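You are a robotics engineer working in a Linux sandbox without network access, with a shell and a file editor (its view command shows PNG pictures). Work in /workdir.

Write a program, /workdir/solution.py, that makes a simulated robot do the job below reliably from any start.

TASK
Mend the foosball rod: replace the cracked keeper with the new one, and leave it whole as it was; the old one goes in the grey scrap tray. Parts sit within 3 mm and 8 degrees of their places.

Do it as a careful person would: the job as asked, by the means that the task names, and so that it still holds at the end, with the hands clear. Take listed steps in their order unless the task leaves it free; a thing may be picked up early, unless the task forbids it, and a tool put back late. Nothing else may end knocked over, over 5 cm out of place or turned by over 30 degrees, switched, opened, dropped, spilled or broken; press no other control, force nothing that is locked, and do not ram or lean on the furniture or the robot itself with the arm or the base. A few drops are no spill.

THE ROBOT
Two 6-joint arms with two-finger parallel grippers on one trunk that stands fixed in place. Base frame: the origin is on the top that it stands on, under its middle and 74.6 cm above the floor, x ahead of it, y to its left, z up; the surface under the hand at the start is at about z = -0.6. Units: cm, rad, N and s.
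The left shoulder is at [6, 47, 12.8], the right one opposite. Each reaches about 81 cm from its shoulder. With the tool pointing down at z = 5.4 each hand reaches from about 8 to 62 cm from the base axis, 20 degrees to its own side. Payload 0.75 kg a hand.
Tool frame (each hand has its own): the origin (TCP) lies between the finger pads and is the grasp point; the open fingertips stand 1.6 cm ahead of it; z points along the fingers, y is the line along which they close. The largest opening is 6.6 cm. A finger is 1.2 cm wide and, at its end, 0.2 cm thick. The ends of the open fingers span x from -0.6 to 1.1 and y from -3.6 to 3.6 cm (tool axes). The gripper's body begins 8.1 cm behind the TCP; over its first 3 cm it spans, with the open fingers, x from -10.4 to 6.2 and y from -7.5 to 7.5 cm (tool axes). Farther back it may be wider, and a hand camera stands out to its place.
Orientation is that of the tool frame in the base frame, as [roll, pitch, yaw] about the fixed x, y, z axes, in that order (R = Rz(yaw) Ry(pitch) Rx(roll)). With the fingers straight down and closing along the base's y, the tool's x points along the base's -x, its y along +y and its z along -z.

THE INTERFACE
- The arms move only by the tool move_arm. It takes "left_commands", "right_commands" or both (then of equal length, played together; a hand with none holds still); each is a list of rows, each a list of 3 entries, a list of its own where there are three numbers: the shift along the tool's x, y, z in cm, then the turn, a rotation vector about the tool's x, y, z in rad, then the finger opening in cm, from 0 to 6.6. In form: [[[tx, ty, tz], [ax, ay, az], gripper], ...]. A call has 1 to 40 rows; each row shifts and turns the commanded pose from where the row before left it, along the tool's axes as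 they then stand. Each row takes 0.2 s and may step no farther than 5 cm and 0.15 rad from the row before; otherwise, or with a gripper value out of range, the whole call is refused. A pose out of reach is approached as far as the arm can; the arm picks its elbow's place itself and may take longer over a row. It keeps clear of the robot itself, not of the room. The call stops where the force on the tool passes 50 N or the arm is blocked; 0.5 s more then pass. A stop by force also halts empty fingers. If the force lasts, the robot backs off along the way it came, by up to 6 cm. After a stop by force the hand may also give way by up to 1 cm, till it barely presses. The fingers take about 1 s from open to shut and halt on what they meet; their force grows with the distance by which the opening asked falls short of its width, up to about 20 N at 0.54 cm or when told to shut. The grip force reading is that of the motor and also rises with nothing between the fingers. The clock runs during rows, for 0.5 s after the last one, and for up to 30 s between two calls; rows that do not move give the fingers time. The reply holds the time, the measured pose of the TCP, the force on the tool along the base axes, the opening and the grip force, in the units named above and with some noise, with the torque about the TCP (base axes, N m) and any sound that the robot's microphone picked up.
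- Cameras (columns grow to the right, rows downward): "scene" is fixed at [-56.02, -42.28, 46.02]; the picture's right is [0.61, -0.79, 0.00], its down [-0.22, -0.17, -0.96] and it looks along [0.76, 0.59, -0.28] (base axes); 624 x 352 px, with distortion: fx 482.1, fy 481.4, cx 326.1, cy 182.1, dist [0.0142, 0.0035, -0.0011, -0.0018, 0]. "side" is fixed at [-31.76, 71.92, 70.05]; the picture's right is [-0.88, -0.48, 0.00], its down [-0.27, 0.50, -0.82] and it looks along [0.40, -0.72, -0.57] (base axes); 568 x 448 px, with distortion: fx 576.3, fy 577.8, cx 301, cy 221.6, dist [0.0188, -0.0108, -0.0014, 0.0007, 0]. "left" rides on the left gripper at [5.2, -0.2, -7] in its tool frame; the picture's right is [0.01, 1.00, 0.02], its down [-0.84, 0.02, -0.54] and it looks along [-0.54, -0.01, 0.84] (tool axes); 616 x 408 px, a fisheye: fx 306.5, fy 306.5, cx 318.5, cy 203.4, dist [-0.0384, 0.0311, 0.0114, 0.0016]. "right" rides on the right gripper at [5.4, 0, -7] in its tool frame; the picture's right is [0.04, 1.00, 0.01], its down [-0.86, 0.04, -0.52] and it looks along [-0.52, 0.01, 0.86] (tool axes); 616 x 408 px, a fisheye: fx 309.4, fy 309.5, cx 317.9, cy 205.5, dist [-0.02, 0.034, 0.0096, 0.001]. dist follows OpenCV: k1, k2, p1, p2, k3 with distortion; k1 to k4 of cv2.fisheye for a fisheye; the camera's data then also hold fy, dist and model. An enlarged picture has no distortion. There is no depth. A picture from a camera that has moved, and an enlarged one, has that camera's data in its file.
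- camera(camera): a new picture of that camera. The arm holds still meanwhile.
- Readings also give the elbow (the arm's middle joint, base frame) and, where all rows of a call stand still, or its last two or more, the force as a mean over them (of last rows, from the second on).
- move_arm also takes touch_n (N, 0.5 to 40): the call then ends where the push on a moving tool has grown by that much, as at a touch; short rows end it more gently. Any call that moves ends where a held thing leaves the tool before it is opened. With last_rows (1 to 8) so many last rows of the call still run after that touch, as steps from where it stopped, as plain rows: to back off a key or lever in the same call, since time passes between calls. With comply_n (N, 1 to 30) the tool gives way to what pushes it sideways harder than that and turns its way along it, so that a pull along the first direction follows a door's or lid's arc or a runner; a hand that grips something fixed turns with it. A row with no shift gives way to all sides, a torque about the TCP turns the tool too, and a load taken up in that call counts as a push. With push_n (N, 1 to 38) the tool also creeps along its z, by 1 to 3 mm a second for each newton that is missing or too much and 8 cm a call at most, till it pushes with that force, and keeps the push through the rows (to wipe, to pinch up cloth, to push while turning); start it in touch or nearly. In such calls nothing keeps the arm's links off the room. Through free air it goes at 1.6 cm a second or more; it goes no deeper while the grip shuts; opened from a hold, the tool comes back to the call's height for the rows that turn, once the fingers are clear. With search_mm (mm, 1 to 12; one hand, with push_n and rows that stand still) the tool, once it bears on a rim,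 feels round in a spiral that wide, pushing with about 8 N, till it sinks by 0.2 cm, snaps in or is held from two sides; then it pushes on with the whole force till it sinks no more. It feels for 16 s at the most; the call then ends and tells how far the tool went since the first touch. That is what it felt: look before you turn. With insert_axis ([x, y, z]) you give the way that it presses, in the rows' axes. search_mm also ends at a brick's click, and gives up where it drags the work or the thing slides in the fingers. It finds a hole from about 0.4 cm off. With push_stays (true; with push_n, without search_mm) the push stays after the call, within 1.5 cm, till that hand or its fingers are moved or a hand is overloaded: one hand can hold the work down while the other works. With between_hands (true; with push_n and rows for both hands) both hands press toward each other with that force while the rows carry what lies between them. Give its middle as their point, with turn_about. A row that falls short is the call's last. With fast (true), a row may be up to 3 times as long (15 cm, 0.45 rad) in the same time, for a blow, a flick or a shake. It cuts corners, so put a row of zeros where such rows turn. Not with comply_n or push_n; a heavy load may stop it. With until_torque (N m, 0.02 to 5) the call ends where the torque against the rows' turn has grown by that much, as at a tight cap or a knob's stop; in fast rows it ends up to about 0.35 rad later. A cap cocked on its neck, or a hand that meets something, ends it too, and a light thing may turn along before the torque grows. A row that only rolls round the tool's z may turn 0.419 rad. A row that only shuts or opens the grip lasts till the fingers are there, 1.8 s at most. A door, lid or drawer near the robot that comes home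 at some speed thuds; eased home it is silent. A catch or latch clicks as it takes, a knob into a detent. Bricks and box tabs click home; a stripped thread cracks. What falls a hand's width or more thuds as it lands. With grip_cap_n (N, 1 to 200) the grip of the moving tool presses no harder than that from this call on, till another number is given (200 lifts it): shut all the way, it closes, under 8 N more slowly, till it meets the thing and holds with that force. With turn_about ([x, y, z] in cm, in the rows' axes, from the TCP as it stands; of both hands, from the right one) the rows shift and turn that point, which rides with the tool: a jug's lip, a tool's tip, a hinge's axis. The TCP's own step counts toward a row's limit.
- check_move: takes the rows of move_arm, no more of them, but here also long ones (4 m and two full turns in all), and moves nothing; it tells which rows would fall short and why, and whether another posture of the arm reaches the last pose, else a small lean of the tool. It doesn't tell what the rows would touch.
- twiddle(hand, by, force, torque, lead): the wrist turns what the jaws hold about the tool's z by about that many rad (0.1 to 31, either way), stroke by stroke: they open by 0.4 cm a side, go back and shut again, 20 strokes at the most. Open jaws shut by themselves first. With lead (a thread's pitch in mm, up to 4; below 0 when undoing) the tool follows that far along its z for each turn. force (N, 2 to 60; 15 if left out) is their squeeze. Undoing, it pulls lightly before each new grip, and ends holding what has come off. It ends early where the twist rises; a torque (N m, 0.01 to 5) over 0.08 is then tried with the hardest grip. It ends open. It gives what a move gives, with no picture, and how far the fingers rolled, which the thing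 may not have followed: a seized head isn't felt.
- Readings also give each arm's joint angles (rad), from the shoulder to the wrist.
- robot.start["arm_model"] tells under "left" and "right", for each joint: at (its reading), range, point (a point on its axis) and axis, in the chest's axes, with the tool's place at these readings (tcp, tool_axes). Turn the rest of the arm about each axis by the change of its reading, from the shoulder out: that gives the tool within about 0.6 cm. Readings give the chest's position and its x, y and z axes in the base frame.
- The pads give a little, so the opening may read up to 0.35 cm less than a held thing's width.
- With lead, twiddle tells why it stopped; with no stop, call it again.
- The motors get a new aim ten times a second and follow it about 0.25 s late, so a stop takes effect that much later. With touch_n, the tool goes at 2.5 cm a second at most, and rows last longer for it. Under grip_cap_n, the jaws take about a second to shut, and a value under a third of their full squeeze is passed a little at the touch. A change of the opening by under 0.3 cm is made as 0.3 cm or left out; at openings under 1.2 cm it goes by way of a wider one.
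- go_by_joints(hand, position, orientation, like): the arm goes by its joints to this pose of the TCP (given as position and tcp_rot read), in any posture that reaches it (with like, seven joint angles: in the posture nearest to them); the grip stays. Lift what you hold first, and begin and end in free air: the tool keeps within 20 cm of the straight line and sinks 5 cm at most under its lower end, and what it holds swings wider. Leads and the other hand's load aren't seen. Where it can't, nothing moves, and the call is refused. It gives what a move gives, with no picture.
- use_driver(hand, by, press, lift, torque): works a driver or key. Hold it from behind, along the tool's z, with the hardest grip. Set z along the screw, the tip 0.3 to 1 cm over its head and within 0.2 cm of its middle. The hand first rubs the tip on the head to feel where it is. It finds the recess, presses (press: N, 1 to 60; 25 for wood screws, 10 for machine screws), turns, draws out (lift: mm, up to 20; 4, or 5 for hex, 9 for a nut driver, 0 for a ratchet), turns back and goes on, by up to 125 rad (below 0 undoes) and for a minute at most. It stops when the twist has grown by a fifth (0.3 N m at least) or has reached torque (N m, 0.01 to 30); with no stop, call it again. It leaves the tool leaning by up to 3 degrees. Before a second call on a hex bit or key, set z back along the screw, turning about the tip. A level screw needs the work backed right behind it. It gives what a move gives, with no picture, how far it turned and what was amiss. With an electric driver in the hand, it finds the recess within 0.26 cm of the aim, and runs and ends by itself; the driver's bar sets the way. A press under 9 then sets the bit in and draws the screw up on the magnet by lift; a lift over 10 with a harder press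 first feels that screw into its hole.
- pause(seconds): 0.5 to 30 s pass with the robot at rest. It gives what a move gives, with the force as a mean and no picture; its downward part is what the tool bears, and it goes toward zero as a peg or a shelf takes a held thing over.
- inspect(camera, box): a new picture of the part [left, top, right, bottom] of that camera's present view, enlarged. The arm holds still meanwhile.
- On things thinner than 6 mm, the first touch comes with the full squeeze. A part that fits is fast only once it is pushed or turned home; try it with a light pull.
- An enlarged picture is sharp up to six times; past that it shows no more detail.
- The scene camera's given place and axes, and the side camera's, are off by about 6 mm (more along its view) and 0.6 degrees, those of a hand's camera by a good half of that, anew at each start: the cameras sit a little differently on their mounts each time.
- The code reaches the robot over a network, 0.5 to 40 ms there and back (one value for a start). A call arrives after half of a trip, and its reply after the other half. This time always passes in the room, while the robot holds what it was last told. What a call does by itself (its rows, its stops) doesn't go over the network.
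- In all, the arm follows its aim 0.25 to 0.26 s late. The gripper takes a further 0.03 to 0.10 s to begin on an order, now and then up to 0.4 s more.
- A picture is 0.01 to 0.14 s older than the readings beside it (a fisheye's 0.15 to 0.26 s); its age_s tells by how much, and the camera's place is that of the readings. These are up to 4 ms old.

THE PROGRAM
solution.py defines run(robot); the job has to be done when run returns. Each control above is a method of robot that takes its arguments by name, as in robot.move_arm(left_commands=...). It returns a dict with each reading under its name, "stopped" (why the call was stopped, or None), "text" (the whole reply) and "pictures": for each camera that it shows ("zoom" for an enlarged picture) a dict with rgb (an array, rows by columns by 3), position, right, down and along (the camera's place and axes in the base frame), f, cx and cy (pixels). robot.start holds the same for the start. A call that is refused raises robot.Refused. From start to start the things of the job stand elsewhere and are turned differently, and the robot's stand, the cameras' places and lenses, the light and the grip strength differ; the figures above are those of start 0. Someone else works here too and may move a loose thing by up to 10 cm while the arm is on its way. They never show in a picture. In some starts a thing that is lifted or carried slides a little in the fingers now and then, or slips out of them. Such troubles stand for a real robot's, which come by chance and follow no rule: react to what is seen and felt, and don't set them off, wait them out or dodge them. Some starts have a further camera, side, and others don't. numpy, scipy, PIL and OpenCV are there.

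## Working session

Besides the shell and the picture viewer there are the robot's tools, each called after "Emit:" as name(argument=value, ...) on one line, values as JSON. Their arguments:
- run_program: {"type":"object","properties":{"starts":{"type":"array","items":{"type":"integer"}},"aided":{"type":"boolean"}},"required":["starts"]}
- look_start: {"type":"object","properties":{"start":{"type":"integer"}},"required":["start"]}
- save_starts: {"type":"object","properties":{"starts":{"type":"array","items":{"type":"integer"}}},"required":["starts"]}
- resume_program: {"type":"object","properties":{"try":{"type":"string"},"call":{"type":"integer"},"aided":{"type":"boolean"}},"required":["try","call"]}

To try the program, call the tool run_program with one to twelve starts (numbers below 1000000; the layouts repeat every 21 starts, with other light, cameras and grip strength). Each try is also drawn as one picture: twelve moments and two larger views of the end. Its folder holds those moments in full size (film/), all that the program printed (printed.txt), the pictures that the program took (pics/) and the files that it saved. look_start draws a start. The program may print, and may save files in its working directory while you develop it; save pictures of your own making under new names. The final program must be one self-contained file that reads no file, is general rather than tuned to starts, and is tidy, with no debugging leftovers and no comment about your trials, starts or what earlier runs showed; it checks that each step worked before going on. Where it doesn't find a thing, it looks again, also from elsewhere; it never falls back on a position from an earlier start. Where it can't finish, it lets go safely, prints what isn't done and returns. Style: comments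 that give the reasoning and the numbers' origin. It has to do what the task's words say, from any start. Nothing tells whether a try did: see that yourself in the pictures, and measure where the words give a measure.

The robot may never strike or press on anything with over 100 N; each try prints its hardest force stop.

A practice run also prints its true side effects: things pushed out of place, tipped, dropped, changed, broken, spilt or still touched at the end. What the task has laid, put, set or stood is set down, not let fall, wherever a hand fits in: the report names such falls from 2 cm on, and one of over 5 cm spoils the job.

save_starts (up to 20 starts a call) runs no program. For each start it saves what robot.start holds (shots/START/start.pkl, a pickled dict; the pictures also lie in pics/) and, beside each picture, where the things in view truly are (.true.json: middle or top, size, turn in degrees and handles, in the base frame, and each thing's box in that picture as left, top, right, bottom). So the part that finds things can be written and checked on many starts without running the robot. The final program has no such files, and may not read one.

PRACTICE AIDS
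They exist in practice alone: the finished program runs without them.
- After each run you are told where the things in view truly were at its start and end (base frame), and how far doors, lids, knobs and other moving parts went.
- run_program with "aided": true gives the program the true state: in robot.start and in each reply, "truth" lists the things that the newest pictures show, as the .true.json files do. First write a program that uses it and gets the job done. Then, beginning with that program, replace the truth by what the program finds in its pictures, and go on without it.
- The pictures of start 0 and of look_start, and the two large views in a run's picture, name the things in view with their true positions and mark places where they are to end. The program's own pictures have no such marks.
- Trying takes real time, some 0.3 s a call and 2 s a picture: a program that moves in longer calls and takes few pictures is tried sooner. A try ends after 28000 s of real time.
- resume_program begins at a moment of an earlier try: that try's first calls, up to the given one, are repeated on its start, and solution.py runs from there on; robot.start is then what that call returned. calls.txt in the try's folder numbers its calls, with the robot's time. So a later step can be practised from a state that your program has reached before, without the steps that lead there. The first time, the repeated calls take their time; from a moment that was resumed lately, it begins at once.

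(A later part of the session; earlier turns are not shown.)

```bash
cd /workdir && sed -n 420,530p src/g_*.py; cat src/f_*.py
```

```text
        clear = PARTS[name].shape.corners[:, 0].max() + 1.8
        poses = PARTS[name].grasps[PARTS[name].grasps[:, 0, 2] < 0.01]
        poses = shift(clear * X) @ poses[poses[:, 0, 2] > -0.9]
        merits = arm.merit(self.at(name) @ poses[:, None] @ shift(np.outer((0, -4), Z)), [name], 0)
        best = poses[(merits.min(1) * (1 - 0.5 * poses[:, 0, 2])).argmax()]
        arm.travel(self.at(name) @ best @ shift(-4 * Z))
        self.eyes.look(name, [arm.hand])
        arm.grip(0)
        arm.settle(self.at(name) @ best, 0.15)
        self.press(arm, name, self.misfit(name)[0] + 2.2)
        arm.line(shift(PARTS[name].seat[:3, 0]) @ arm.tool)
        arm.line(arm.tool @ shift(-5 * Z))
        arm.grip(4)
        self.world.put(name, "stand", PARTS[name].seat @ spin(self.misfit(name)[3] * X),
                       spread(0.1 + 0.4 * np.abs(PARTS[name].seat[:3, 0]), 0.05), PARTS[name].shape)
        if self.eyes.look(name, self.cameras(arm)):
            self.pressed.add(name)  # with the full force; whether it is home is now seen

    def put_on(self, arm, name):
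        if name != "new" and self.mounted(name) and not arm.held:
            self.press_with_tips(arm, name)
        else:
            if self.mounted(name) and not arm.held:
                self.take(arm, name, self.grasp_for_seat(arm, name)[0])
            else:
                if not arm.held:
                    self.fetch(arm, name)
                self.thread(arm, name)
            self.press(arm, name, self.misfit(name)[0] + 0.4)
            self.check_hold(arm, [arm.hand])
            self.let_go(arm)
        if not self.seated(name):
            raise Setback(f"the {TITLES[name]} isn't home")
        if name not in self.eyes.landmarks:
            self.eyes.landmarks.append(name)

    def check(self):
        """With the hands clear, measures every part afresh against the stand."""
        for arm in self.arms:
            self.retire(arm)
        self.eyes.landmarks = ["stand"]
        for name in filter(self.known, PARTS):
            self.world.loosen(name, spread(0.1, 0.03))
            if self.eyes.look(name, [*HANDS] + self.world.fixed) is False:
                self.world.frames[name].shape = None
        self.checked = True

    # When something goes wrong

    def recover(self):
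        """Takes the hands out of the work. What is on the rod or has slipped is let go."""
        for arm in self.arms:
            arm.relax()
            if arm.held and (arm.gap < 1.2 or self.mounted(arm.held, 0.9)):
                self.let_go(arm)
            elif arm.held and self.mounted(arm.held):
                arm.slide(PARTS[arm.held].seat[:3, 0], 1.5, PULL)
            elif not arm.held and arm.tool[2, 3] < 6:
                arm.line(arm.tool @ shift(-6 * Z))
            # Perhaps a picture has misled the arm's calibration, so it is trusted less.
            self.world.loosen(arm.hand + " arm", spread(0.006, 0.01))
            if not arm.held:
                self.retire(arm)

    def stand_down(self, arm):
        if arm.held:
            self.park(arm, self.free_places(arm, arm.held))
        self.retire(arm)


def run(robot):
    job = Job(robot)
    left, right = job.arms

    def attempt(action, *arguments):
        try:
            action(*arguments)
            return True
        except (Setback, robot.Refused) as trouble:
            print(f"Setback: {trouble}.")
            return False

    # Each step: what it is to bring about, the test of that, and the way to it.
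    steps = [
        ("the rod found", lambda: job.surveyed, job.survey),
        ("the bumper off", lambda: not job.mounted("bumper") and not right.held, job.remove_bumper),
        ("the pin out", lambda: not job.mounted("pin"), lambda: job.take_off(left, "pin")),
        ("the cracked keeper off", lambda: not job.mounted("old"), lambda: job.take_off(right, "old")),
        ("the cracked keeper in the tray", job.scrapped, job.scrap_old),
        ("the new keeper on", lambda: job.seated("new"), lambda: job.put_on(right, "new")),
        ("the pin in", lambda: job.seated("pin"), lambda: job.put_on(left, "pin")),
        ("the bumper on", lambda: job.seated("bumper"), lambda: job.put_on(right, "bumper"))]
    for number, (aim, done, action) in enumerate(steps):
        for _ in range(5):
            if not done() and not attempt(action):
                attempt(job.recover)
        if not done():
            print("Not done:", ", ".join(step[0] for step in steps[number:]))
            break
    else:
        attempt(job.check)
        print([aim for aim, done, _ in steps[4:] if not done()])
    for arm in job.arms:
        attempt(job.stand_down, arm)
# ---------------------------------------------------------------------------
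# Looking: which pictures to take, and what to believe of them.
# ---------------------------------------------------------------------------

GOOD = 0.62  # a right fit has 75 to 100 % of its silhouette on edges, a chance one under half


class Eyes:
    def __init__(self, robot, world):
        self.robot, self.world = robot, world
        self.landmarks = ["stand", "old", "pin", "bumper"]  # what is known to stay put

    def view(self, camera, points=None):
        """An enlarged picture of these points (stand's frame), or a wide one without
        them. None if they lie outside the camera's view."""
        lens = self.robot.start["pictures"][camera]
        size, centre = np.array(lens["rgb"].shape[1::-1]), np.array([lens["cx"], lens["cy"]])
        # Farther out than 36 degrees a fisheye's picture stretches too much.
        limits = np.array([centre - 195, centre + 195] if camera in HANDS else [0 * size, size])
        low, high = limits
        if points is not None:
            local = apply(self.world.place("stand", camera + " eye"), points)
            angles = np.arctan2(length(local[:, :2]), local[:, 2])[:, None].clip(max=1.4)
            radii = angles if camera in HANDS else np.tan(angles)
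            pixels = (centre + lens["f"] * radii * unit(local[:, :2])).clip(*limits)
            low, high = pixels.min(0), pixels.max(0)
            if (high - low).min() < 5:
                return None
        half = np.maximum((high - low) / 2, size / 12)  # sharp up to six times
        box = np.array([(low + high) / 2 - half, (low + high) / 2 + half]).clip(0, size)
        picture = self.robot.inspect(camera=camera, box=box.astype(int).ravel().tolist())
        picture = picture["pictures"]["zoom"]
        if camera in HANDS:
            self.world.follow(camera, read_camera(picture) @ inv(self.world.mounts[camera]))
        return View(camera, picture)

    def around(self, name, margin):
        """The corners of a box round a body, in the stand's frame."""
        corners = self.world.frames[name].shape.corners
        box = itertools.product(*zip(corners.min(0) - margin, corners.max(0) + margin))
        return apply(self.world.place(name, "stand"), list(box))

    def use(self, view, names):
        """Corrects the world by what a picture shows of a group of bodies. Returns
        for each that should show whether it did."""
        seen = {}
        while view and names:
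            fit = match(self.world, view, names)
            # A scrap of outline would fit anywhere within a wide doubt.
            unsure = self.world.doubt(names[0], view.eye)[:3].max() > 0.7
            if not fit or not fit.shares or unsure and fit.shown < 0.3:
                break
            worst = min(fit.shares, key=fit.shares.get)
            if fit.shares[worst] >= GOOD and fit.colour > 0.4:
                self.world.accept(fit.change, fit.covariance)
                return {**seen, **dict.fromkeys(fit.shares, True)}
            seen[worst], names = False, [name for name in names if name != worst]
        return seen

    def look(self, name, cameras):
        """Measures a body with each of these cameras. True if one of them saw it,
        False if none did that should have, None if it is hidden from all."""
        verdicts = []
        for camera in cameras:
            margin = 2 + 2 * self.world.doubt(name, camera + " eye")[:3].max()
            view = self.view(camera, None if camera in HANDS else self.around(name, margin))
            self.use(view, [other for other in self.landmarks if other != name])
            verdicts += self.use(view, [name]).values()
        return max(verdicts, default=None)

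    def find(self, names, camera, rests, shapes):
        """Seeks a body, with what hangs on it, all over one camera's view. Each likely
        place gets an enlarged picture, and the best fit of all is taken if it is good."""
        world, name = self.world, names[0]
        parent, best = world.frames[name].parent, (0, None)
        # The stand is level, at a height known to 1 cm; the rest lies on its table.
        doubt = (1, 1, 0.25, 0.02, 0.02, 0.25) if parent else (1, 1, 0.7, 0, 0, 0.1)
        world.frames[name].shape = None
        twins = [world.place(other, parent)[:3, 3] for other in {"old", "new"} & {*world.bodies()}]
        wide = self.view(camera)
        if parent:
            self.use(wide, self.landmarks)
        world.frames[name].shape = shapes[0]
        for guess in guesses(world, wide, names, rests, 5):
            if parent and any(length(guess[:3, 3] - twin) < 2.5 for twin in twins):
                continue
            world.put(name, parent, guess, doubt, shapes[0])
            view = self.view(camera, self.around(name, 3))
            for shape in shapes if view else []:
                world.put(name, parent, guess, doubt, shape)
                fit = match(world, view, names)
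                if not fit or fit.quality < 0.3:
                    break
                if fit.quality > GOOD + 0.08 and fit.colour > 0.4 and fit.shown > 0.4:
                    best = max(best, (fit.quality + 0.3 * fit.colour, (guess, shape, fit)),
                               key=lambda pair: pair[0])
        if not best[1]:
            world.frames[name].shape = None
            return False
        guess, shape, fit = best[1]
        world.put(name, parent, guess, doubt, shape)
        world.accept(fit.change, fit.covariance)
        return True

    def clutter(self, spots, cameras):
        """For places on the table, how unlike bare table the 5 cm round each look:
        bare, it has no strong edge and the table's usual hue. One clear view is enough."""
        disc = np.mgrid[-5:5.1:0.25, -5:5.1:0.25, 0:1].reshape(3, -1).T
        points, result = spots[:, None] + disc[length(disc) < 5], np.full(len(spots), 9.0)
        for camera in cameras:
            view = self.view(camera, points[:, ::50].reshape(-1, 3))
            if not view:
                continue
            local = apply(self.world.place("stand", view.eye), points)
            scale = view.f / np.median(local[..., 2])
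            light = np.log(cv2.GaussianBlur(view.rgb, (0, 0), max(0.1 * scale, 0.5)) + 10)
            slope = np.hypot(*(length(part) for part in np.gradient(light, axis=(0, 1)))) * scale
            pixels = view.project(local)
            inside = view.holds(pixels)
            columns, rows = np.moveaxis(pixels.astype(int).clip(0, view.size - 1), -1, 0)
            hue = (light - light.mean(2, keepdims=True))[rows, columns]
            if inside.any():
                odd = slope[rows, columns] + 4 * length(hue - np.median(hue[inside], 0))
                result = np.minimum(result, np.percentile(np.where(inside, odd, 9), 98, axis=1))
        return result
```

```bash
cd /workdir && cat src/c_*.py src/d_*.py
```

```text
# ---------------------------------------------------------------------------
# What is known of the room: a tree of frames under one Kalman filter.
# ---------------------------------------------------------------------------

HANDS = ("left", "right")
JOINTS = [0, 1, 3, 4, 5, 6]  # the third of the seven listed angles is no joint on this arm


def read_tool(reply, hand):
    axes = Rotation.from_euler("xyz", reply[hand + "_tcp_rot"]).as_matrix()
    return pose(axes, reply[hand + "_position"])


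def read_camera(picture):
    axes = np.column_stack([picture["right"], picture["down"], picture["along"]])
    return pose(Rotation.from_matrix(axes).as_matrix(), picture["position"])


class Chain:
    """An arm's kinematics, for one posture or a stack of them."""

    def __init__(self, model, chest):
        self.at = np.array(model["at"])[JOINTS]
        self.low, self.high = np.array(model["range"])[JOINTS].T
        self.points = np.array(model["point"])[JOINTS] + chest
        self.axes = unit(np.array(model["axis"])[JOINTS])
        axes = Rotation.from_matrix(np.array(model["tool_axes"]).T).as_matrix()
        self.end = pose(axes, model["tcp"] + chest)

    def forward(self, angles):
        """The tool's pose, and each joint's point and axis."""
        turns = shift(self.points) @ spin(self.axes * (angles - self.at)[..., None]) \
            @ shift(-self.points)
        links = np.stack(list(itertools.accumulate(np.moveaxis(turns, -3, 0), np.matmul)), -3)
        return (links[..., 5, :, :] @ self.end, (links @ shift(self.points))[..., :3, 3],
                (links[..., :3, :3] @ self.axes[:, :, None])[..., 0])

    def tool(self, angles):
        return self.forward(angles)[0]

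    def rates(self, angles):
        """The tool's pose, and its motion in its own axes per radian of each joint."""
        tool, points, axes = self.forward(angles)
        sweep = np.cross(axes, tool[..., None, :3, 3] - points)
        both = np.concatenate([sweep @ tool[..., :3, :3], axes @ tool[..., :3, :3]], -1)
        return tool, both.swapaxes(-1, -2)

    def solve(self, goals, seed):
        """Angles for each goal, by damped Newton steps; nan where it is out of reach."""
        angles = np.broadcast_to(seed, goals.shape[:-2] + (6,)).copy()
        lever = np.repeat([1.0, 20.0], 3)  # turns count by the hand's length
        for _ in range(30):
            tool, rates = self.rates(angles)
            miss, rates = offset(tool, goals) * lever, rates * lever[:, None]
            if np.abs(miss).max() < 1e-3:
                break
            back = rates.swapaxes(-1, -2)
            step = np.linalg.solve(back @ rates + 0.05 * np.eye(6), back @ miss[..., None])[..., 0]
            angles += step / np.maximum(np.abs(step).max(-1, keepdims=True) / 0.5, 1)
        angles = (angles + np.pi) % (2 * np.pi) - np.pi
        return np.where(length(miss)[..., None] < 0.02, angles, np.nan)

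    def leeway(self, angles):
        """How far, in rad, a posture is from the joints' ends, from a stretched
        elbow and from a straight wrist, where the tool can't be steered well."""
        room = np.minimum(angles - self.low, self.high - angles).min(-1)
        return np.nan_to_num(np.min([room, angles[..., 2] - 0.3, angles[..., 4] - 0.15], 0), nan=-1)


def spread(cm, rad):
    return np.r_[np.broadcast_to(cm, 3), np.broadcast_to(rad, 3)]


class World:
    """Each frame has a pose in its parent and six error terms in the filter.

    A hand's frame hangs on its arm's, whose terms are the offsets between the
    joints' readings and their true angles. So every picture that shows a known
    thing also calibrates the camera and the arm that took it.
    """

    def __init__(self, start):
        self.frames, self.covariance = {}, np.zeros((0, 0))
        self.chains, self.angles, self.offsets, self.mounts = {}, {}, {}, {}
        self.put("post", None, pose(), spread(0, 0), POST)
        for hand in HANDS:
            self.chains[hand] = Chain(start["arm_model"][hand], np.array(start["chest position"]))
            self.angles[hand] = np.array(start[hand + "_joint angles"])[JOINTS]
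            self.offsets[hand] = np.zeros(6)
            self.mounts[hand] = inv(read_tool(start, hand)) @ read_camera(start["pictures"][hand])
            # Offsets of this size give the stated 2 to 6 degrees at the fingers.
            self.put(hand + " arm", None, pose(), [0.02, 0.025, 0.025, 0.035, 0.045, 0.035])
            self.put(hand, hand + " arm", pose(), spread(0.03, 0.002), hand_shape(6.6))
            self.put(hand + " eye", hand, self.mounts[hand], spread(0.3, 0.006))
            self.put(hand + " forearm", None, pose(), spread(0, 0), FOREARM)
            self.follow(hand, read_tool(start, hand))
        self.fixed = [camera for camera in start["pictures"] if camera not in HANDS]
        for camera in self.fixed:  # stated: off by 6 mm, more along the view, and 0.6 degrees
            self.put(camera + " eye", None, read_camera(start["pictures"][camera]),
                     spread(0.8, 0.011))

    def put(self, name, parent, local, doubt, shape=None):
        """Sets a frame afresh, with these standard errors along its parent's axes."""
        if name not in self.frames:
            count = len(self.covariance)
            self.frames[name] = SimpleNamespace(terms=slice(count, count + 6), shape=None)
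            self.covariance = np.pad(self.covariance, (0, 6))
        frame = self.frames[name]
        frame.parent, frame.local, frame.shape = parent, local, shape
        self.covariance[frame.terms] = self.covariance[:, frame.terms] = 0
        self.loosen(name, doubt)

    def loosen(self, name, doubt):
        frame = self.frames[name]
        axes = np.kron(np.eye(2), frame.local[:3, :3])
        self.covariance[frame.terms, frame.terms] += (axes.T * np.square(doubt)) @ axes

    def trace(self, name, trial=None):
        """A frame's pose in the base frame and its motion per error term."""
        if name is None:
            return pose(), np.zeros((6, len(self.covariance)))
        frame = self.frames[name]
        above, rates = self.trace(frame.parent, trial)
        change = np.zeros(6) if trial is None else trial[frame.terms]
        if name.endswith(" arm"):
            hand = name.split()[0]
            local, own = self.chains[hand].rates(self.angles[hand] + self.offsets[hand] + change)
        else:
            local, own = nudged(frame.local, change), np.eye(6)
        rates = adjoint(inv(local)) @ rates
        rates[:, frame.terms] = own
        return above @ local, rates

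    def between(self, origin, name, trial=None):
        """The same as trace, but as seen from another frame."""
        (first, first_rates), (second, rates) = self.trace(origin, trial), self.trace(name, trial)
        local = inv(first) @ second
        return local, rates - adjoint(inv(local)) @ first_rates

    def place(self, name, origin=None):
        return self.between(origin, name)[0]

    def doubt(self, name, origin):
        rates = self.between(origin, name)[1]
        return np.sqrt(np.abs(np.diag(rates @ self.covariance @ rates.T)))

    def attach(self, name, parent):
        """From now on the frame rides with this parent."""
        frame, mapping = self.frames[name], np.eye(len(self.covariance))
        frame.local, mapping[frame.terms] = self.between(parent, name)
        frame.parent = parent
        self.covariance = mapping @ self.covariance @ mapping.T

    def accept(self, change, covariance):
        self.covariance = (covariance + covariance.T) / 2
        for name, frame in self.frames.items():
            if name.endswith(" arm"):
                self.offsets[name.split()[0]] += change[frame.terms]
            else:
                frame.local = nudged(frame.local, change[frame.terms])

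    def follow(self, hand, reading, joints=None):
        """Takes in a new reading of the tool, which is steadier than the joints' own."""
        chain, frame = self.chains[hand], self.frames[hand]
        angles = chain.solve(reading, self.angles[hand] if joints is None else joints)
        # What the offsets don't explain (0.4 mm, 2 mrad) changes over half a radian.
        keep = np.exp(-length(angles - self.angles[hand]) / 0.5 - 0.005)
        frame.local = nudged(pose(), keep * offset(pose(), frame.local))
        self.covariance[frame.terms] *= keep
        self.covariance[:, frame.terms] *= keep
        self.loosen(hand, spread(0.04, 0.002) * np.sqrt(1 - keep ** 2))
        self.angles[hand] = angles
        _, points, axes = chain.forward(angles + self.offsets[hand])
        back = unit(np.cross(axes[4], np.cross(points[2] - points[4], axes[4])))
        self.frames[hand + " forearm"].local = pose(
            np.column_stack([np.cross(axes[4], back), axes[4], back]), points[4])

    def bodies(self):
        return [name for name, frame in self.frames.items() if frame.shape]
# ---------------------------------------------------------------------------
# Seeing: a shape's outline is drawn where the filter expects it, and is moved
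# onto the picture's edges, first by a search and then by least squares.
# ---------------------------------------------------------------------------

RANDOM = np.random.default_rng(0)


def ramp(values, zero, one):
    return np.clip((values - zero) / (one - zero), 0, 1)


class View:
    """An enlarged picture, which has no distortion, and maps made of it."""

    def __init__(self, camera, picture):
        self.eye = camera + " eye"
        self.f, self.centre = picture["f"], np.array([picture["cx"], picture["cy"]])
        self.rgb = cv2.GaussianBlur(picture["rgb"].astype(np.float32), (0, 0), 0.7)
        self.size = np.array(self.rgb.shape[1::-1])
        # Soft classes from ratios of the channels, since light and cast differ.
        red, green, blue = np.moveaxis(self.rgb + 8, 2, 0)
        top = np.maximum(np.maximum(red, green), blue)
        low = np.minimum(np.minimum(red, green), blue)
        bright = top / np.percentile(top[::8, ::8], 85)
        self.colours = np.zeros((8,) + top.shape, np.float32)
        self.colours[RED] = ramp(green / red, 0.6, 0.43)
        self.colours[FADED] = ramp(green / red, 0.85, 0.6)
        self.colours[YELLOW] = ramp(blue / green, 0.55, 0.25) * ramp(green / red, 0.55, 0.7)
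        self.colours[BLUE] = ramp(red / blue, 1.0, 0.75)
        self.colours[BLACK] = ramp(bright, 0.5, 0.27) * ramp(low / top, 0.4, 0.6)
        self.colours[PALE] = ramp(low / top, 0.55, 0.8) * ramp(bright, 0.25, 0.45)
        self.levels = {}

    def project(self, points):
        return points[..., :2] / np.maximum(points[..., 2:], 0.5) * self.f + self.centre

    def holds(self, pixels, margin=-3):
        return ((pixels >= -margin) & (pixels < self.size + margin)).all(-1)

    def flow(self, points):
        """Pixels that these points move per small motion in the camera's axes."""
        depth = points[:, 2, None, None]
        slide = (np.eye(2, 3) - points[:, :2, None] / depth * Z) * self.f / depth
        return np.concatenate([slide, np.cross(points[:, None], slide)], 2)

    def level(self, step):
        """Edge directions and colours in cells of so many pixels, with an empty border."""
        if step not in self.levels:
            def coarse(layer):
                small = cv2.resize(layer, None, fx=1 / step, fy=1 / step,
                                   interpolation=cv2.INTER_AREA)
                return np.pad(cv2.GaussianBlur(small, (0, 0), 1.5), 1)
            dx, dy = cv2.Sobel(self.rgb, -1, 1, 0) / 8, cv2.Sobel(self.rgb, -1, 0, 1) / 8
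            xx, yy, xy = (np.einsum("ijk,ijk->ij", *pair) for pair in ((dx, dx), (dy, dy), (dx, dy)))
            # Directions go by their double angle, so that clutter averages to nothing.
            norm = (xx + yy + 30) / min(step / 2 + 0.5, 3)
            self.levels[step] = (coarse((xx - yy) / norm), coarse(2 * xy / norm),
                                 np.array([coarse(layer) for layer in self.colours]))
        return self.levels[step]

    def likeness(self, line, pixels, step):
        """How well an outline fits at each of many sets of pixels: it should run
        along edges, with its colour on the inside only."""
        cosine, sine, colours = self.level(step)
        rows, columns = cosine.shape

        def cells(inward):
            at = ((pixels + 0.5) / step + (1 - inward * line.normals)).astype(np.int32)
            return at[..., 1].clip(0, rows - 1) * columns + at[..., 0].clip(0, columns - 1)
        (nx, ny), on, layers = line.normals.T, cells(0), line.colours * rows * columns
        return (cosine.take(on) * (nx * nx - ny * ny) + sine.take(on) * 2 * nx * ny
                + colours.take(layers + cells(2)) - 0.7 * colours.take(layers + cells(-2))).mean(-1)

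    def edges_near(self, line, reach):
        """Along each normal: where edges lie, in pixels, and how much each is believed."""
        steps = np.arange(-reach - 2.5, reach + 2.6, 0.5)
        rays = line.pixels[:, None] + steps[:, None] * line.normals[:, None]
        along = line.normals[:, None, ::-1] * (1, -1)
        profile = sum(cv2.remap(self.rgb, (rays + side * along).astype(np.float32), None,
                                cv2.INTER_LINEAR, borderMode=cv2.BORDER_REPLICATE)
                      for side in (-2, -1, 0, 1, 2)) / 5
        slope = length(profile[:, 6:-4] - profile[:, 4:-6])
        slope = np.pad(slope, ((0, 0), (1, 1)), constant_values=1e3)
        before, slope, after = slope[:, :-2], slope[:, 1:-1], slope[:, 2:]
        peaks = (slope > before) & (slope >= after)
        places = steps[5:-5] + peaks * (before - after) / np.minimum(before + after - 2 * slope,
                                                                    -1e-6) / 4
        at = rays.round().astype(int).clip(0, self.size - 1)
        colour = self.colours[line.colours[:, None], at[..., 1], at[..., 0]]
        agrees = np.where(line.outer[:, None], ramp(colour[:, :-10] - 0.7 * colour[:, 10:],
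                                                    -0.4, 0.5), 1)
        return places, peaks * agrees * slope ** 2 / (slope ** 2 + 8 ** 2), colour[:, len(steps) // 2 - 5]


def outline(world, view, names, trial=None, most=200, margin=-3, hiders=None):
    """Samples of the bodies' visible edges: points in the camera's frame, pixels,
    outward normals, colours, and whether they lie on a solid's silhouette."""
    camera, parts = world.trace(view.eye, trial)[0], []
    for number, name in enumerate(names):
        shape, local = world.frames[name].shape, inv(camera) @ world.trace(name, trial)[0]
        facing = np.einsum("ik,ijk->ij", inv(local)[:3, 3] - shape.edges[:, 0],
                           shape.edges[:, 2:]) > 0
        outer = facing[:, 0] != facing[:, 1]
        shown = np.nonzero(outer | facing.all(1) & shape.sharp)[0]
        first, second = apply(local, shape.edges[shown, 0]), apply(local, shape.edges[shown, 1])
        spans = np.minimum(length(view.project(first) - view.project(second)), 900) + 1e-6
        ends = np.cumsum(spans)
        marks = np.arange(1, ends[-1], np.clip(ends[-1] / most, 2, 1600 / most))
        edge = np.searchsorted(ends, marks)
        way = (second - first)[edge]
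        points = first[edge] + way * ((ends[edge] - marks) / spans[edge])[:, None]
        pixels = view.project(points)
        normals = unit(view.project(points + 0.01 * unit(way)) - pixels)[:, ::-1] * (1, -1)
        inner = view.project(points + 0.01 * unit(apply(local, shape.middles[shown[edge]]) - points))
        normals *= np.sign(((pixels - inner) * normals).sum(1, keepdims=True))
        seen = (points[:, 2] > 1) & view.holds(pixels, margin)
        parts.append([values[seen] for values in (
            np.full(len(edge), number), points, pixels, normals,
            shape.colours[shown[edge]], outer[shown[edge]])])
    fields = [np.concatenate(values) for values in zip(*parts)]
    seen, rays, ranges = np.ones(len(fields[1]), bool), unit(fields[1]), length(fields[1])
    for name in hiders or world.bodies():
        eye = inv(world.trace(name, trial)[0]) @ camera
        for solid in world.frames[name].shape.solids:
            seen &= solid.entry(eye[:3, 3], rays @ eye[:3, :3].T) > ranges - 0.02
    labels = "bodies", "points", "pixels", "normals", "colours", "outer"
    return SimpleNamespace(**{label: values[seen] for label, values in zip(labels, fields)})


def silhouette(line, most=150):
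    """At most so many of the line's outer samples."""
    chosen = np.nonzero(line.outer)[0]
    chosen = chosen[::len(chosen) // most + 1]
    return SimpleNamespace(**{label: values[chosen] for label, values in vars(line).items()})


def search(world, view, names):
    """Tries poses drawn from the filter's doubt, ever closer round the best ones,
    and returns the error terms that explain the winner."""
    line = silhouette(outline(world, view, names, margin=20))
    if len(line.points) < 15:
        return None
    local, rates = world.between(view.eye, names[0])
    doubt = rates @ world.covariance @ rates.T + 1e-10 * np.eye(6)
    flow = (view.flow(line.points) @ adjoint(local)).reshape(-1, 6)
    metric = flow.T @ flow / len(flow)
    blur = np.sqrt(np.trace(metric @ doubt))
    if blur < 3:
        return np.zeros(len(world.covariance))
    points, trust = apply(inv(local), line.points), np.linalg.inv(doubt)
    tries = 1.5 * RANDOM.normal(size=(3000, 6)) @ np.linalg.cholesky(doubt).T
    # No cell is wider than a quarter of the doubt, nor so wide that the shape is lost.
    widest = min(blur / 4, length(line.pixels.std(0)) / 8)
    for step in [s for s in (8, 8, 4, 4, 2, 2) if s <= max(widest, 2)] + [1, 1]:
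        scores = view.likeness(line, view.project(apply(nudged(local, tries), points)), step)
        best = tries[np.argsort(0.003 * ((tries @ trust) * tries).sum(1) - scores)[:40]]
        stir = np.linalg.cholesky(np.linalg.inv(trust + metric / (0.8 * step) ** 2))
        tries = np.vstack([best, np.repeat(best, 20, 0) + RANDOM.normal(size=(800, 6)) @ stir.T])
    return world.covariance @ rates.T @ trust @ best[0]


def match(world, view, names):
    """Fits a group of bodies to a picture without changing the world. Returns the
    fit, with each body's share of silhouette that lies on an edge, or None if
    too little of them would show."""
    trial, first = search(world, view, names), world.frames[names[0]]
    if trial is None:
        return None
    for reach in 9, 5, 3:
        line = outline(world, view, names, trial)
        if line.outer.sum() < 15:
            return None
        places, beliefs, inside = view.edges_near(line, reach)
        flow = np.einsum("ni,nij->nj", line.normals, view.flow(line.points))
        rates, weights = np.zeros((len(flow), len(trial))), np.where(line.outer, 1.0, 0.5)
        for number, name in enumerate(names):
            local, motion = world.between(view.eye, name, trial)
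            own = line.bodies == number
            rates[own] = flow[own] @ adjoint(local) @ motion
            # Neighbouring samples share their errors: a body counts for 20 at most.
            weights[own] *= min(0.2, 20 / max(own.sum(), 1))
        slop = np.hypot(0.7, (0.1 if first.shape.rough else 0.02) * view.f / line.points[:, 2:])
        targets = places + (rates @ trial)[:, None]
        for width in np.geomspace(reach / 2, reach / 5, 6):
            misses, scale = targets - (rates @ trial)[:, None], np.maximum(width, slop)
            shares = beliefs * np.exp(-0.5 * (misses / scale) ** 2)
            shares *= weights[:, None] / (shares.sum(1, keepdims=True) + 0.1) / scale ** 2
            gain = np.eye(len(trial)) + world.covariance @ (rates.T * shares.sum(1)) @ rates
            trial = np.linalg.solve(gain, world.covariance @ (rates.T @ (shares * targets).sum(1)))
    hits = ramp((beliefs * (np.abs(misses) < 1.6 * slop)).max(1), 0.05, 0.3)
    groups = [line.outer & (line.bodies == number) for number in range(len(names))]
    whole = outline(world, view, names, trial, margin=1e4, hiders=names)
    covariance = np.linalg.solve(gain, world.covariance)
    if first.shape.rough:  # it is placed, but mustn't calibrate anything else
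        others = np.delete(np.arange(len(trial)), first.terms)
        trial[others] = 0
        covariance[np.ix_(others, others)] = world.covariance[np.ix_(others, others)]
    return SimpleNamespace(
        change=trial, covariance=covariance, line=line, shown=line.outer.sum() / whole.outer.sum(),
        quality=hits[line.outer].mean(), colour=inside[line.outer].mean(),
        shares={name: hits[own].mean() for name, own in zip(names, groups) if own.sum() >= 15})


def guesses(world, view, names, rests, count):
    """Sweeps the first body, with what hangs on it, over the table in each of its
    ways to rest (poses in its parent), and returns the likeliest poses."""
    frame = world.frames[names[0]]
    parent, camera = world.place(frame.parent), world.place(view.eye, frame.parent)
    # Everything that either hand could reach, in steps of 0.6 cm.
    grid = np.mgrid[-14:40:0.6, -36:36:0.6, 0:1].reshape(3, -1).T
    grid = apply(inv(parent), grid) * (1, 1, 0)
    middles = apply(inv(camera), grid + rests[0][:3, 3])
    shown = (middles[:, 2] > 5) & view.holds(view.project(middles), 10)
    if not shown.any():
        return []
    step = int(np.clip(round(0.25 * view.f / np.median(middles[shown, 2])), 1, 8))
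    grid, before, found = grid[shown], frame.local, []
    # An outline keeps its form over a patch that is small beside the camera's distance.
    patches = np.unique((grid - grid.min(0)) // (0.5 * np.median(middles[shown, 2])), axis=0,
                        return_inverse=True)[1].ravel()
    for patch, rest in itertools.product(range(patches.max() + 1), rests):
        places = grid[patches == patch]
        frame.local = shift(places.mean(0)) @ rest
        line = silhouette(outline(world, view, names, None, 100, 1e4, names), 50 * len(names))
        if len(line.points) >= 10:
            moved = line.points + ((places - places.mean(0)) @ camera[:3, :3])[:, None]
            scores = view.likeness(line, view.project(moved.astype(np.float32)), step)
            found += [(scores[i], shift(places[i]) @ rest) for i in np.argsort(-scores)[:30]]
    frame.local, best = before, []
    for _, guess in sorted(found, key=lambda pair: -pair[0]):
        if len(best) < count and all(length(guess[:3, 3] - other[:3, 3]) > 3 for other in best):
            best.append(guess)
    return best
```

```bash
cd /workdir && cat dev/hook.py dev/plan.py tools/build.py tools/ed.py tools/lg.sh; ls tools dev runs
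```

```text
# ---- development hooks ----
import sys as _sys,pickle as _pk,time as _time,traceback as _tb
_sys.path.insert(0,'/workdir/dev')
from show import overlay as _overlay
np.set_printoptions(precision=2,suppress=True,linewidth=220)
_L=open('log.txt','w');_T=[];_N=[0];_G={};_R=[]
def LOG(*a): print(*a,file=_L,flush=True)
_match=match
def match(world,view,names):
    f=_match(world,view,names)
    if f:
        t=f"#{len(_T)} {view.eye[:2]} "+' '.join(f'{k}{v*100:.0f}' for k,v in f.shares.items())+f' c{f.colour*100:.0f}'
        d=offset(world.place(names[0],view.eye),world.between(view.eye,names[0],f.change)[0])
        LOG('      ',t,'n',f.line.outer.sum(),'d',d[:3],(d[3:]/DEG).round(1),'s',round(world.doubt(names[0],view.eye)[:3].max(),2))
        _T.append(cv2.imencode('.jpg',_overlay(view,f.line,t),[1,92])[1])
    return f
def _stack(): return '>'.join(f.name for f in _tb.extract_stack()[:-2] if f.filename==_stack.__code__.co_filename and f.name not in('run','send','play','<lambda>','<genexpr>','<listcomp>','attempt','mend','g','view','look','line','bear'))
class _Robot:
    def __init__(s,r): s.r=r;s.start=r.start;s.Refused=r.Refused
    def __getattr__(s,k):
        def call(**a):
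            _N[0]+=1;o=getattr(s.r,k)(**a)
            _R.append((k,a,{**o,'pictures':{c:{x:y for x,y in p.items() if x!='rgb'} for c,p in o['pictures'].items()}}))
            if k=='move_arm':
                h='left' if 'left_commands' in a else 'right';w=_G.get('w');q=np.array(o[h+'_joint angles'])[JOINTS]
                T=inv(w.place('stand'))@w.chains[h].tool(w.chains[h].solve(read_tool(o,h),q)+w.offsets[h]);F=np.array(o.get(h+'_mean force',o[h+'_wrist_force']))@w.place('stand')[:3,:3]
                x=[l for l in o['text'].split('\n') if not l.startswith(('left_','right_','clock','chest','left joints','right joints','stops so'))]
                LOG(_N[0],f"t{o['clock']:.0f}",h[0],_stack(),len(a[h+'_commands']),'p',T[:3,3],'F',F.round(0),'g',o[h+'_finger_gap'],o[h+'_grip_force'],*x)
            elif k=='inspect':
                _G['truth']={t['name']:t for t in o.get('truth',[]) if 'centre' in t}
                LOG(_N[0],'pic',a['camera'],_stack())
            return o
        return call
_init=World.__init__
def _i(s,start): _init(s,start);_G['w']=s
World.__init__=_i
_print=print
def print(*a,**k):
    _print(*a,**k)
    if not k: LOG('!!',_N[0],*a)
for _n in ('check_hold','let_go','stayed','find'):
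    def _w(f,_n=_n):
        def g(s,a,*k):
            n=a if isinstance(a,str) else a.held
            try: return f(s,a,*k)
            finally:
                w=s.world;p=w.frames[n].parent
                LOG('   =>',_n,n,(s.misfit(n) if n in PARTS else offset(pose(),s.at(n)))/np.repeat([1,DEG],3),*(('hand',w.place(n,p)[:3,3],'x',w.place(n,p)[:3,0]) if p in HANDS else ()))
        return g
    setattr(Job,_n,_w(getattr(Job,_n)))
_run=run
def run(robot):
    t=_time.process_time()
    try: _run(_Robot(robot))
    finally:
        _pk.dump(_T,open('tiles.pkl','wb'));_pk.dump((robot.start,_R),open('replies.pkl','wb'));LOG('cpu',_time.process_time()-t)
"""fake(start): a Job with the true places, no robot"""
import pickle,json,glob,sys
from sol import *
np.set_printoptions(precision=2,suppress=True,linewidth=200)
def truth(n):
    T={}
    for f in glob.glob(f'/workdir/shots/{n}/pics/*.true.json'):
        t=json.load(open(f));t=t if isinstance(t,list) else t.get('things',t)
        for x in t:
            if 'centre' in x or 'middle' in x: T[x['name']]=x
    return T
def fake(n):
    s=pickle.load(open(f'/workdir/shots/{n}/start.pkl','rb'));T=truth(n)
    if 'cracked keeper' not in T: return None
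    job=Job(SimpleNamespace(start=s));w=job.world;P=lambda k,dz:shift(np.array(T[k]['centre'])+dz*Z)@spin(T[k]['yaw']*DEG*Z)
    S=P('cracked keeper',2.08);w.put('stand',None,S,spread(0,0),STAND)
    for k in ('old','pin','bumper'): w.frames[k].shape=PARTS[k].shape
    w.put('new','stand',inv(S)@P('new keeper',2.08),spread(0,0),PARTS['new'].shape)
    w.put('tray','stand',inv(S)@(P('grey scrap tray',-1.75) if 'grey scrap tray' in T else shift((1,18,S[2,3]-10))@spin(-95*DEG*Z)),spread(0,0),TRAYS[0])
    foot=max(8,job.at('new')[1,3]+2.5);w.put("leaflet","stand",shift((0,foot,TABLE))@spin(-27*DEG*X),spread(0,0),Shape([block((-30,30),(0,20),(3,30))]))
    for a in job.arms:
        x,y,z,h=LOOKOUTS[a.hand][0];put(job,a,inv(S)@shift((x,y,z))@spin(h*DEG*Z)@spin(np.pi*X))
    return job
def put(job,a,tool):
    q=a.posture(tool);job.world.follow(a.hand,a.chain.tool(q),q)
def d(T): return f'z{T[:3,2].round(1)} x{T[:3,0].round(1)}'.replace('  ',' ').replace('[ ','[').replace(' ]',']')
import glob,sys
def source(): return '\n\n\n'.join(open(f).read().strip('\n') for f in sorted(glob.glob('/workdir/src/[a-z]_*.py')))+'\n'
if __name__=='__main__':
    s=source();open('/workdir/dev/sol.py','w').write(s)
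    if len(sys.argv)>1:
        if sys.argv[1]!='final': s+=''.join('\n\n'+open(f'/workdir/dev/{a}.py').read() for a in sys.argv[1:])
        open('/workdir/solution.py','w').write(s)
def sub(f,a,b,n=1):
    f='/workdir/'+f;s=open(f).read();assert s.count(a)>=1,(f,a);assert n==0 or s.count(a)==n,(f,a,s.count(a));open(f,'w').write(s.replace(a,b))
def cut(f,a,b,new):
    f='/workdir/'+f;s=open(f).read();i=s.index(a);j=s.index(b,i) if b else len(s);open(f,'w').write(s[:i]+new+s[j:])
#!/bin/bash
# lg.sh RUN from to [all]
awk -v a=$2 -v b=$3 '/^[0-9]/{n=$1} n>=a&&n<=b' /workdir/runs/$1/log.txt | { if [ -z "$4" ]; then grep -v "pic \|  #"; else cat; fi; } | sed -E 's/ +/ /g; s/\[ /[/g; s/ \]/]/g; s/\. / /g; s/\.\]/]/g; s/[a-z_]+>([a-z_]+>[a-z_]+)/\1/; s/[a-z_]+>([a-z_]+>[a-z_]+)/\1/' | cut -c1-${W:-150}
dev:
__pycache__
armerr.py
crop.py
dims.json
dims.py
drift.py
exp1.py
fit1.py
fitf.py
fitf2.py
gripview.py
hook.py
kin0.py
plan.py
plot.py
replay.py
show.py
sol.py
t1.py
t2.py
t3.py
t4.py
tq.py
tq2.py
tq3.py
views15.pkl
x1.py
x2.py
x3.py
x4.py
x5.py
x6.py
x7.py

runs:
002_start15
004_start15
005_start15
006_start0
006_start10
006_start12
006_start14
006_start16
006_start19
006_start2
006_start4
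006_start5
006_start6
006_start8
006_start9
007_start13
007_start18
008_start13
008_start18
009_start15
010_start15
011_start15
012_start12
013_start12
013_start15
013_start4

tools:
build.py
ed.py
lg.sh
mont.py
pics.py
summ.py
tiles.py
```

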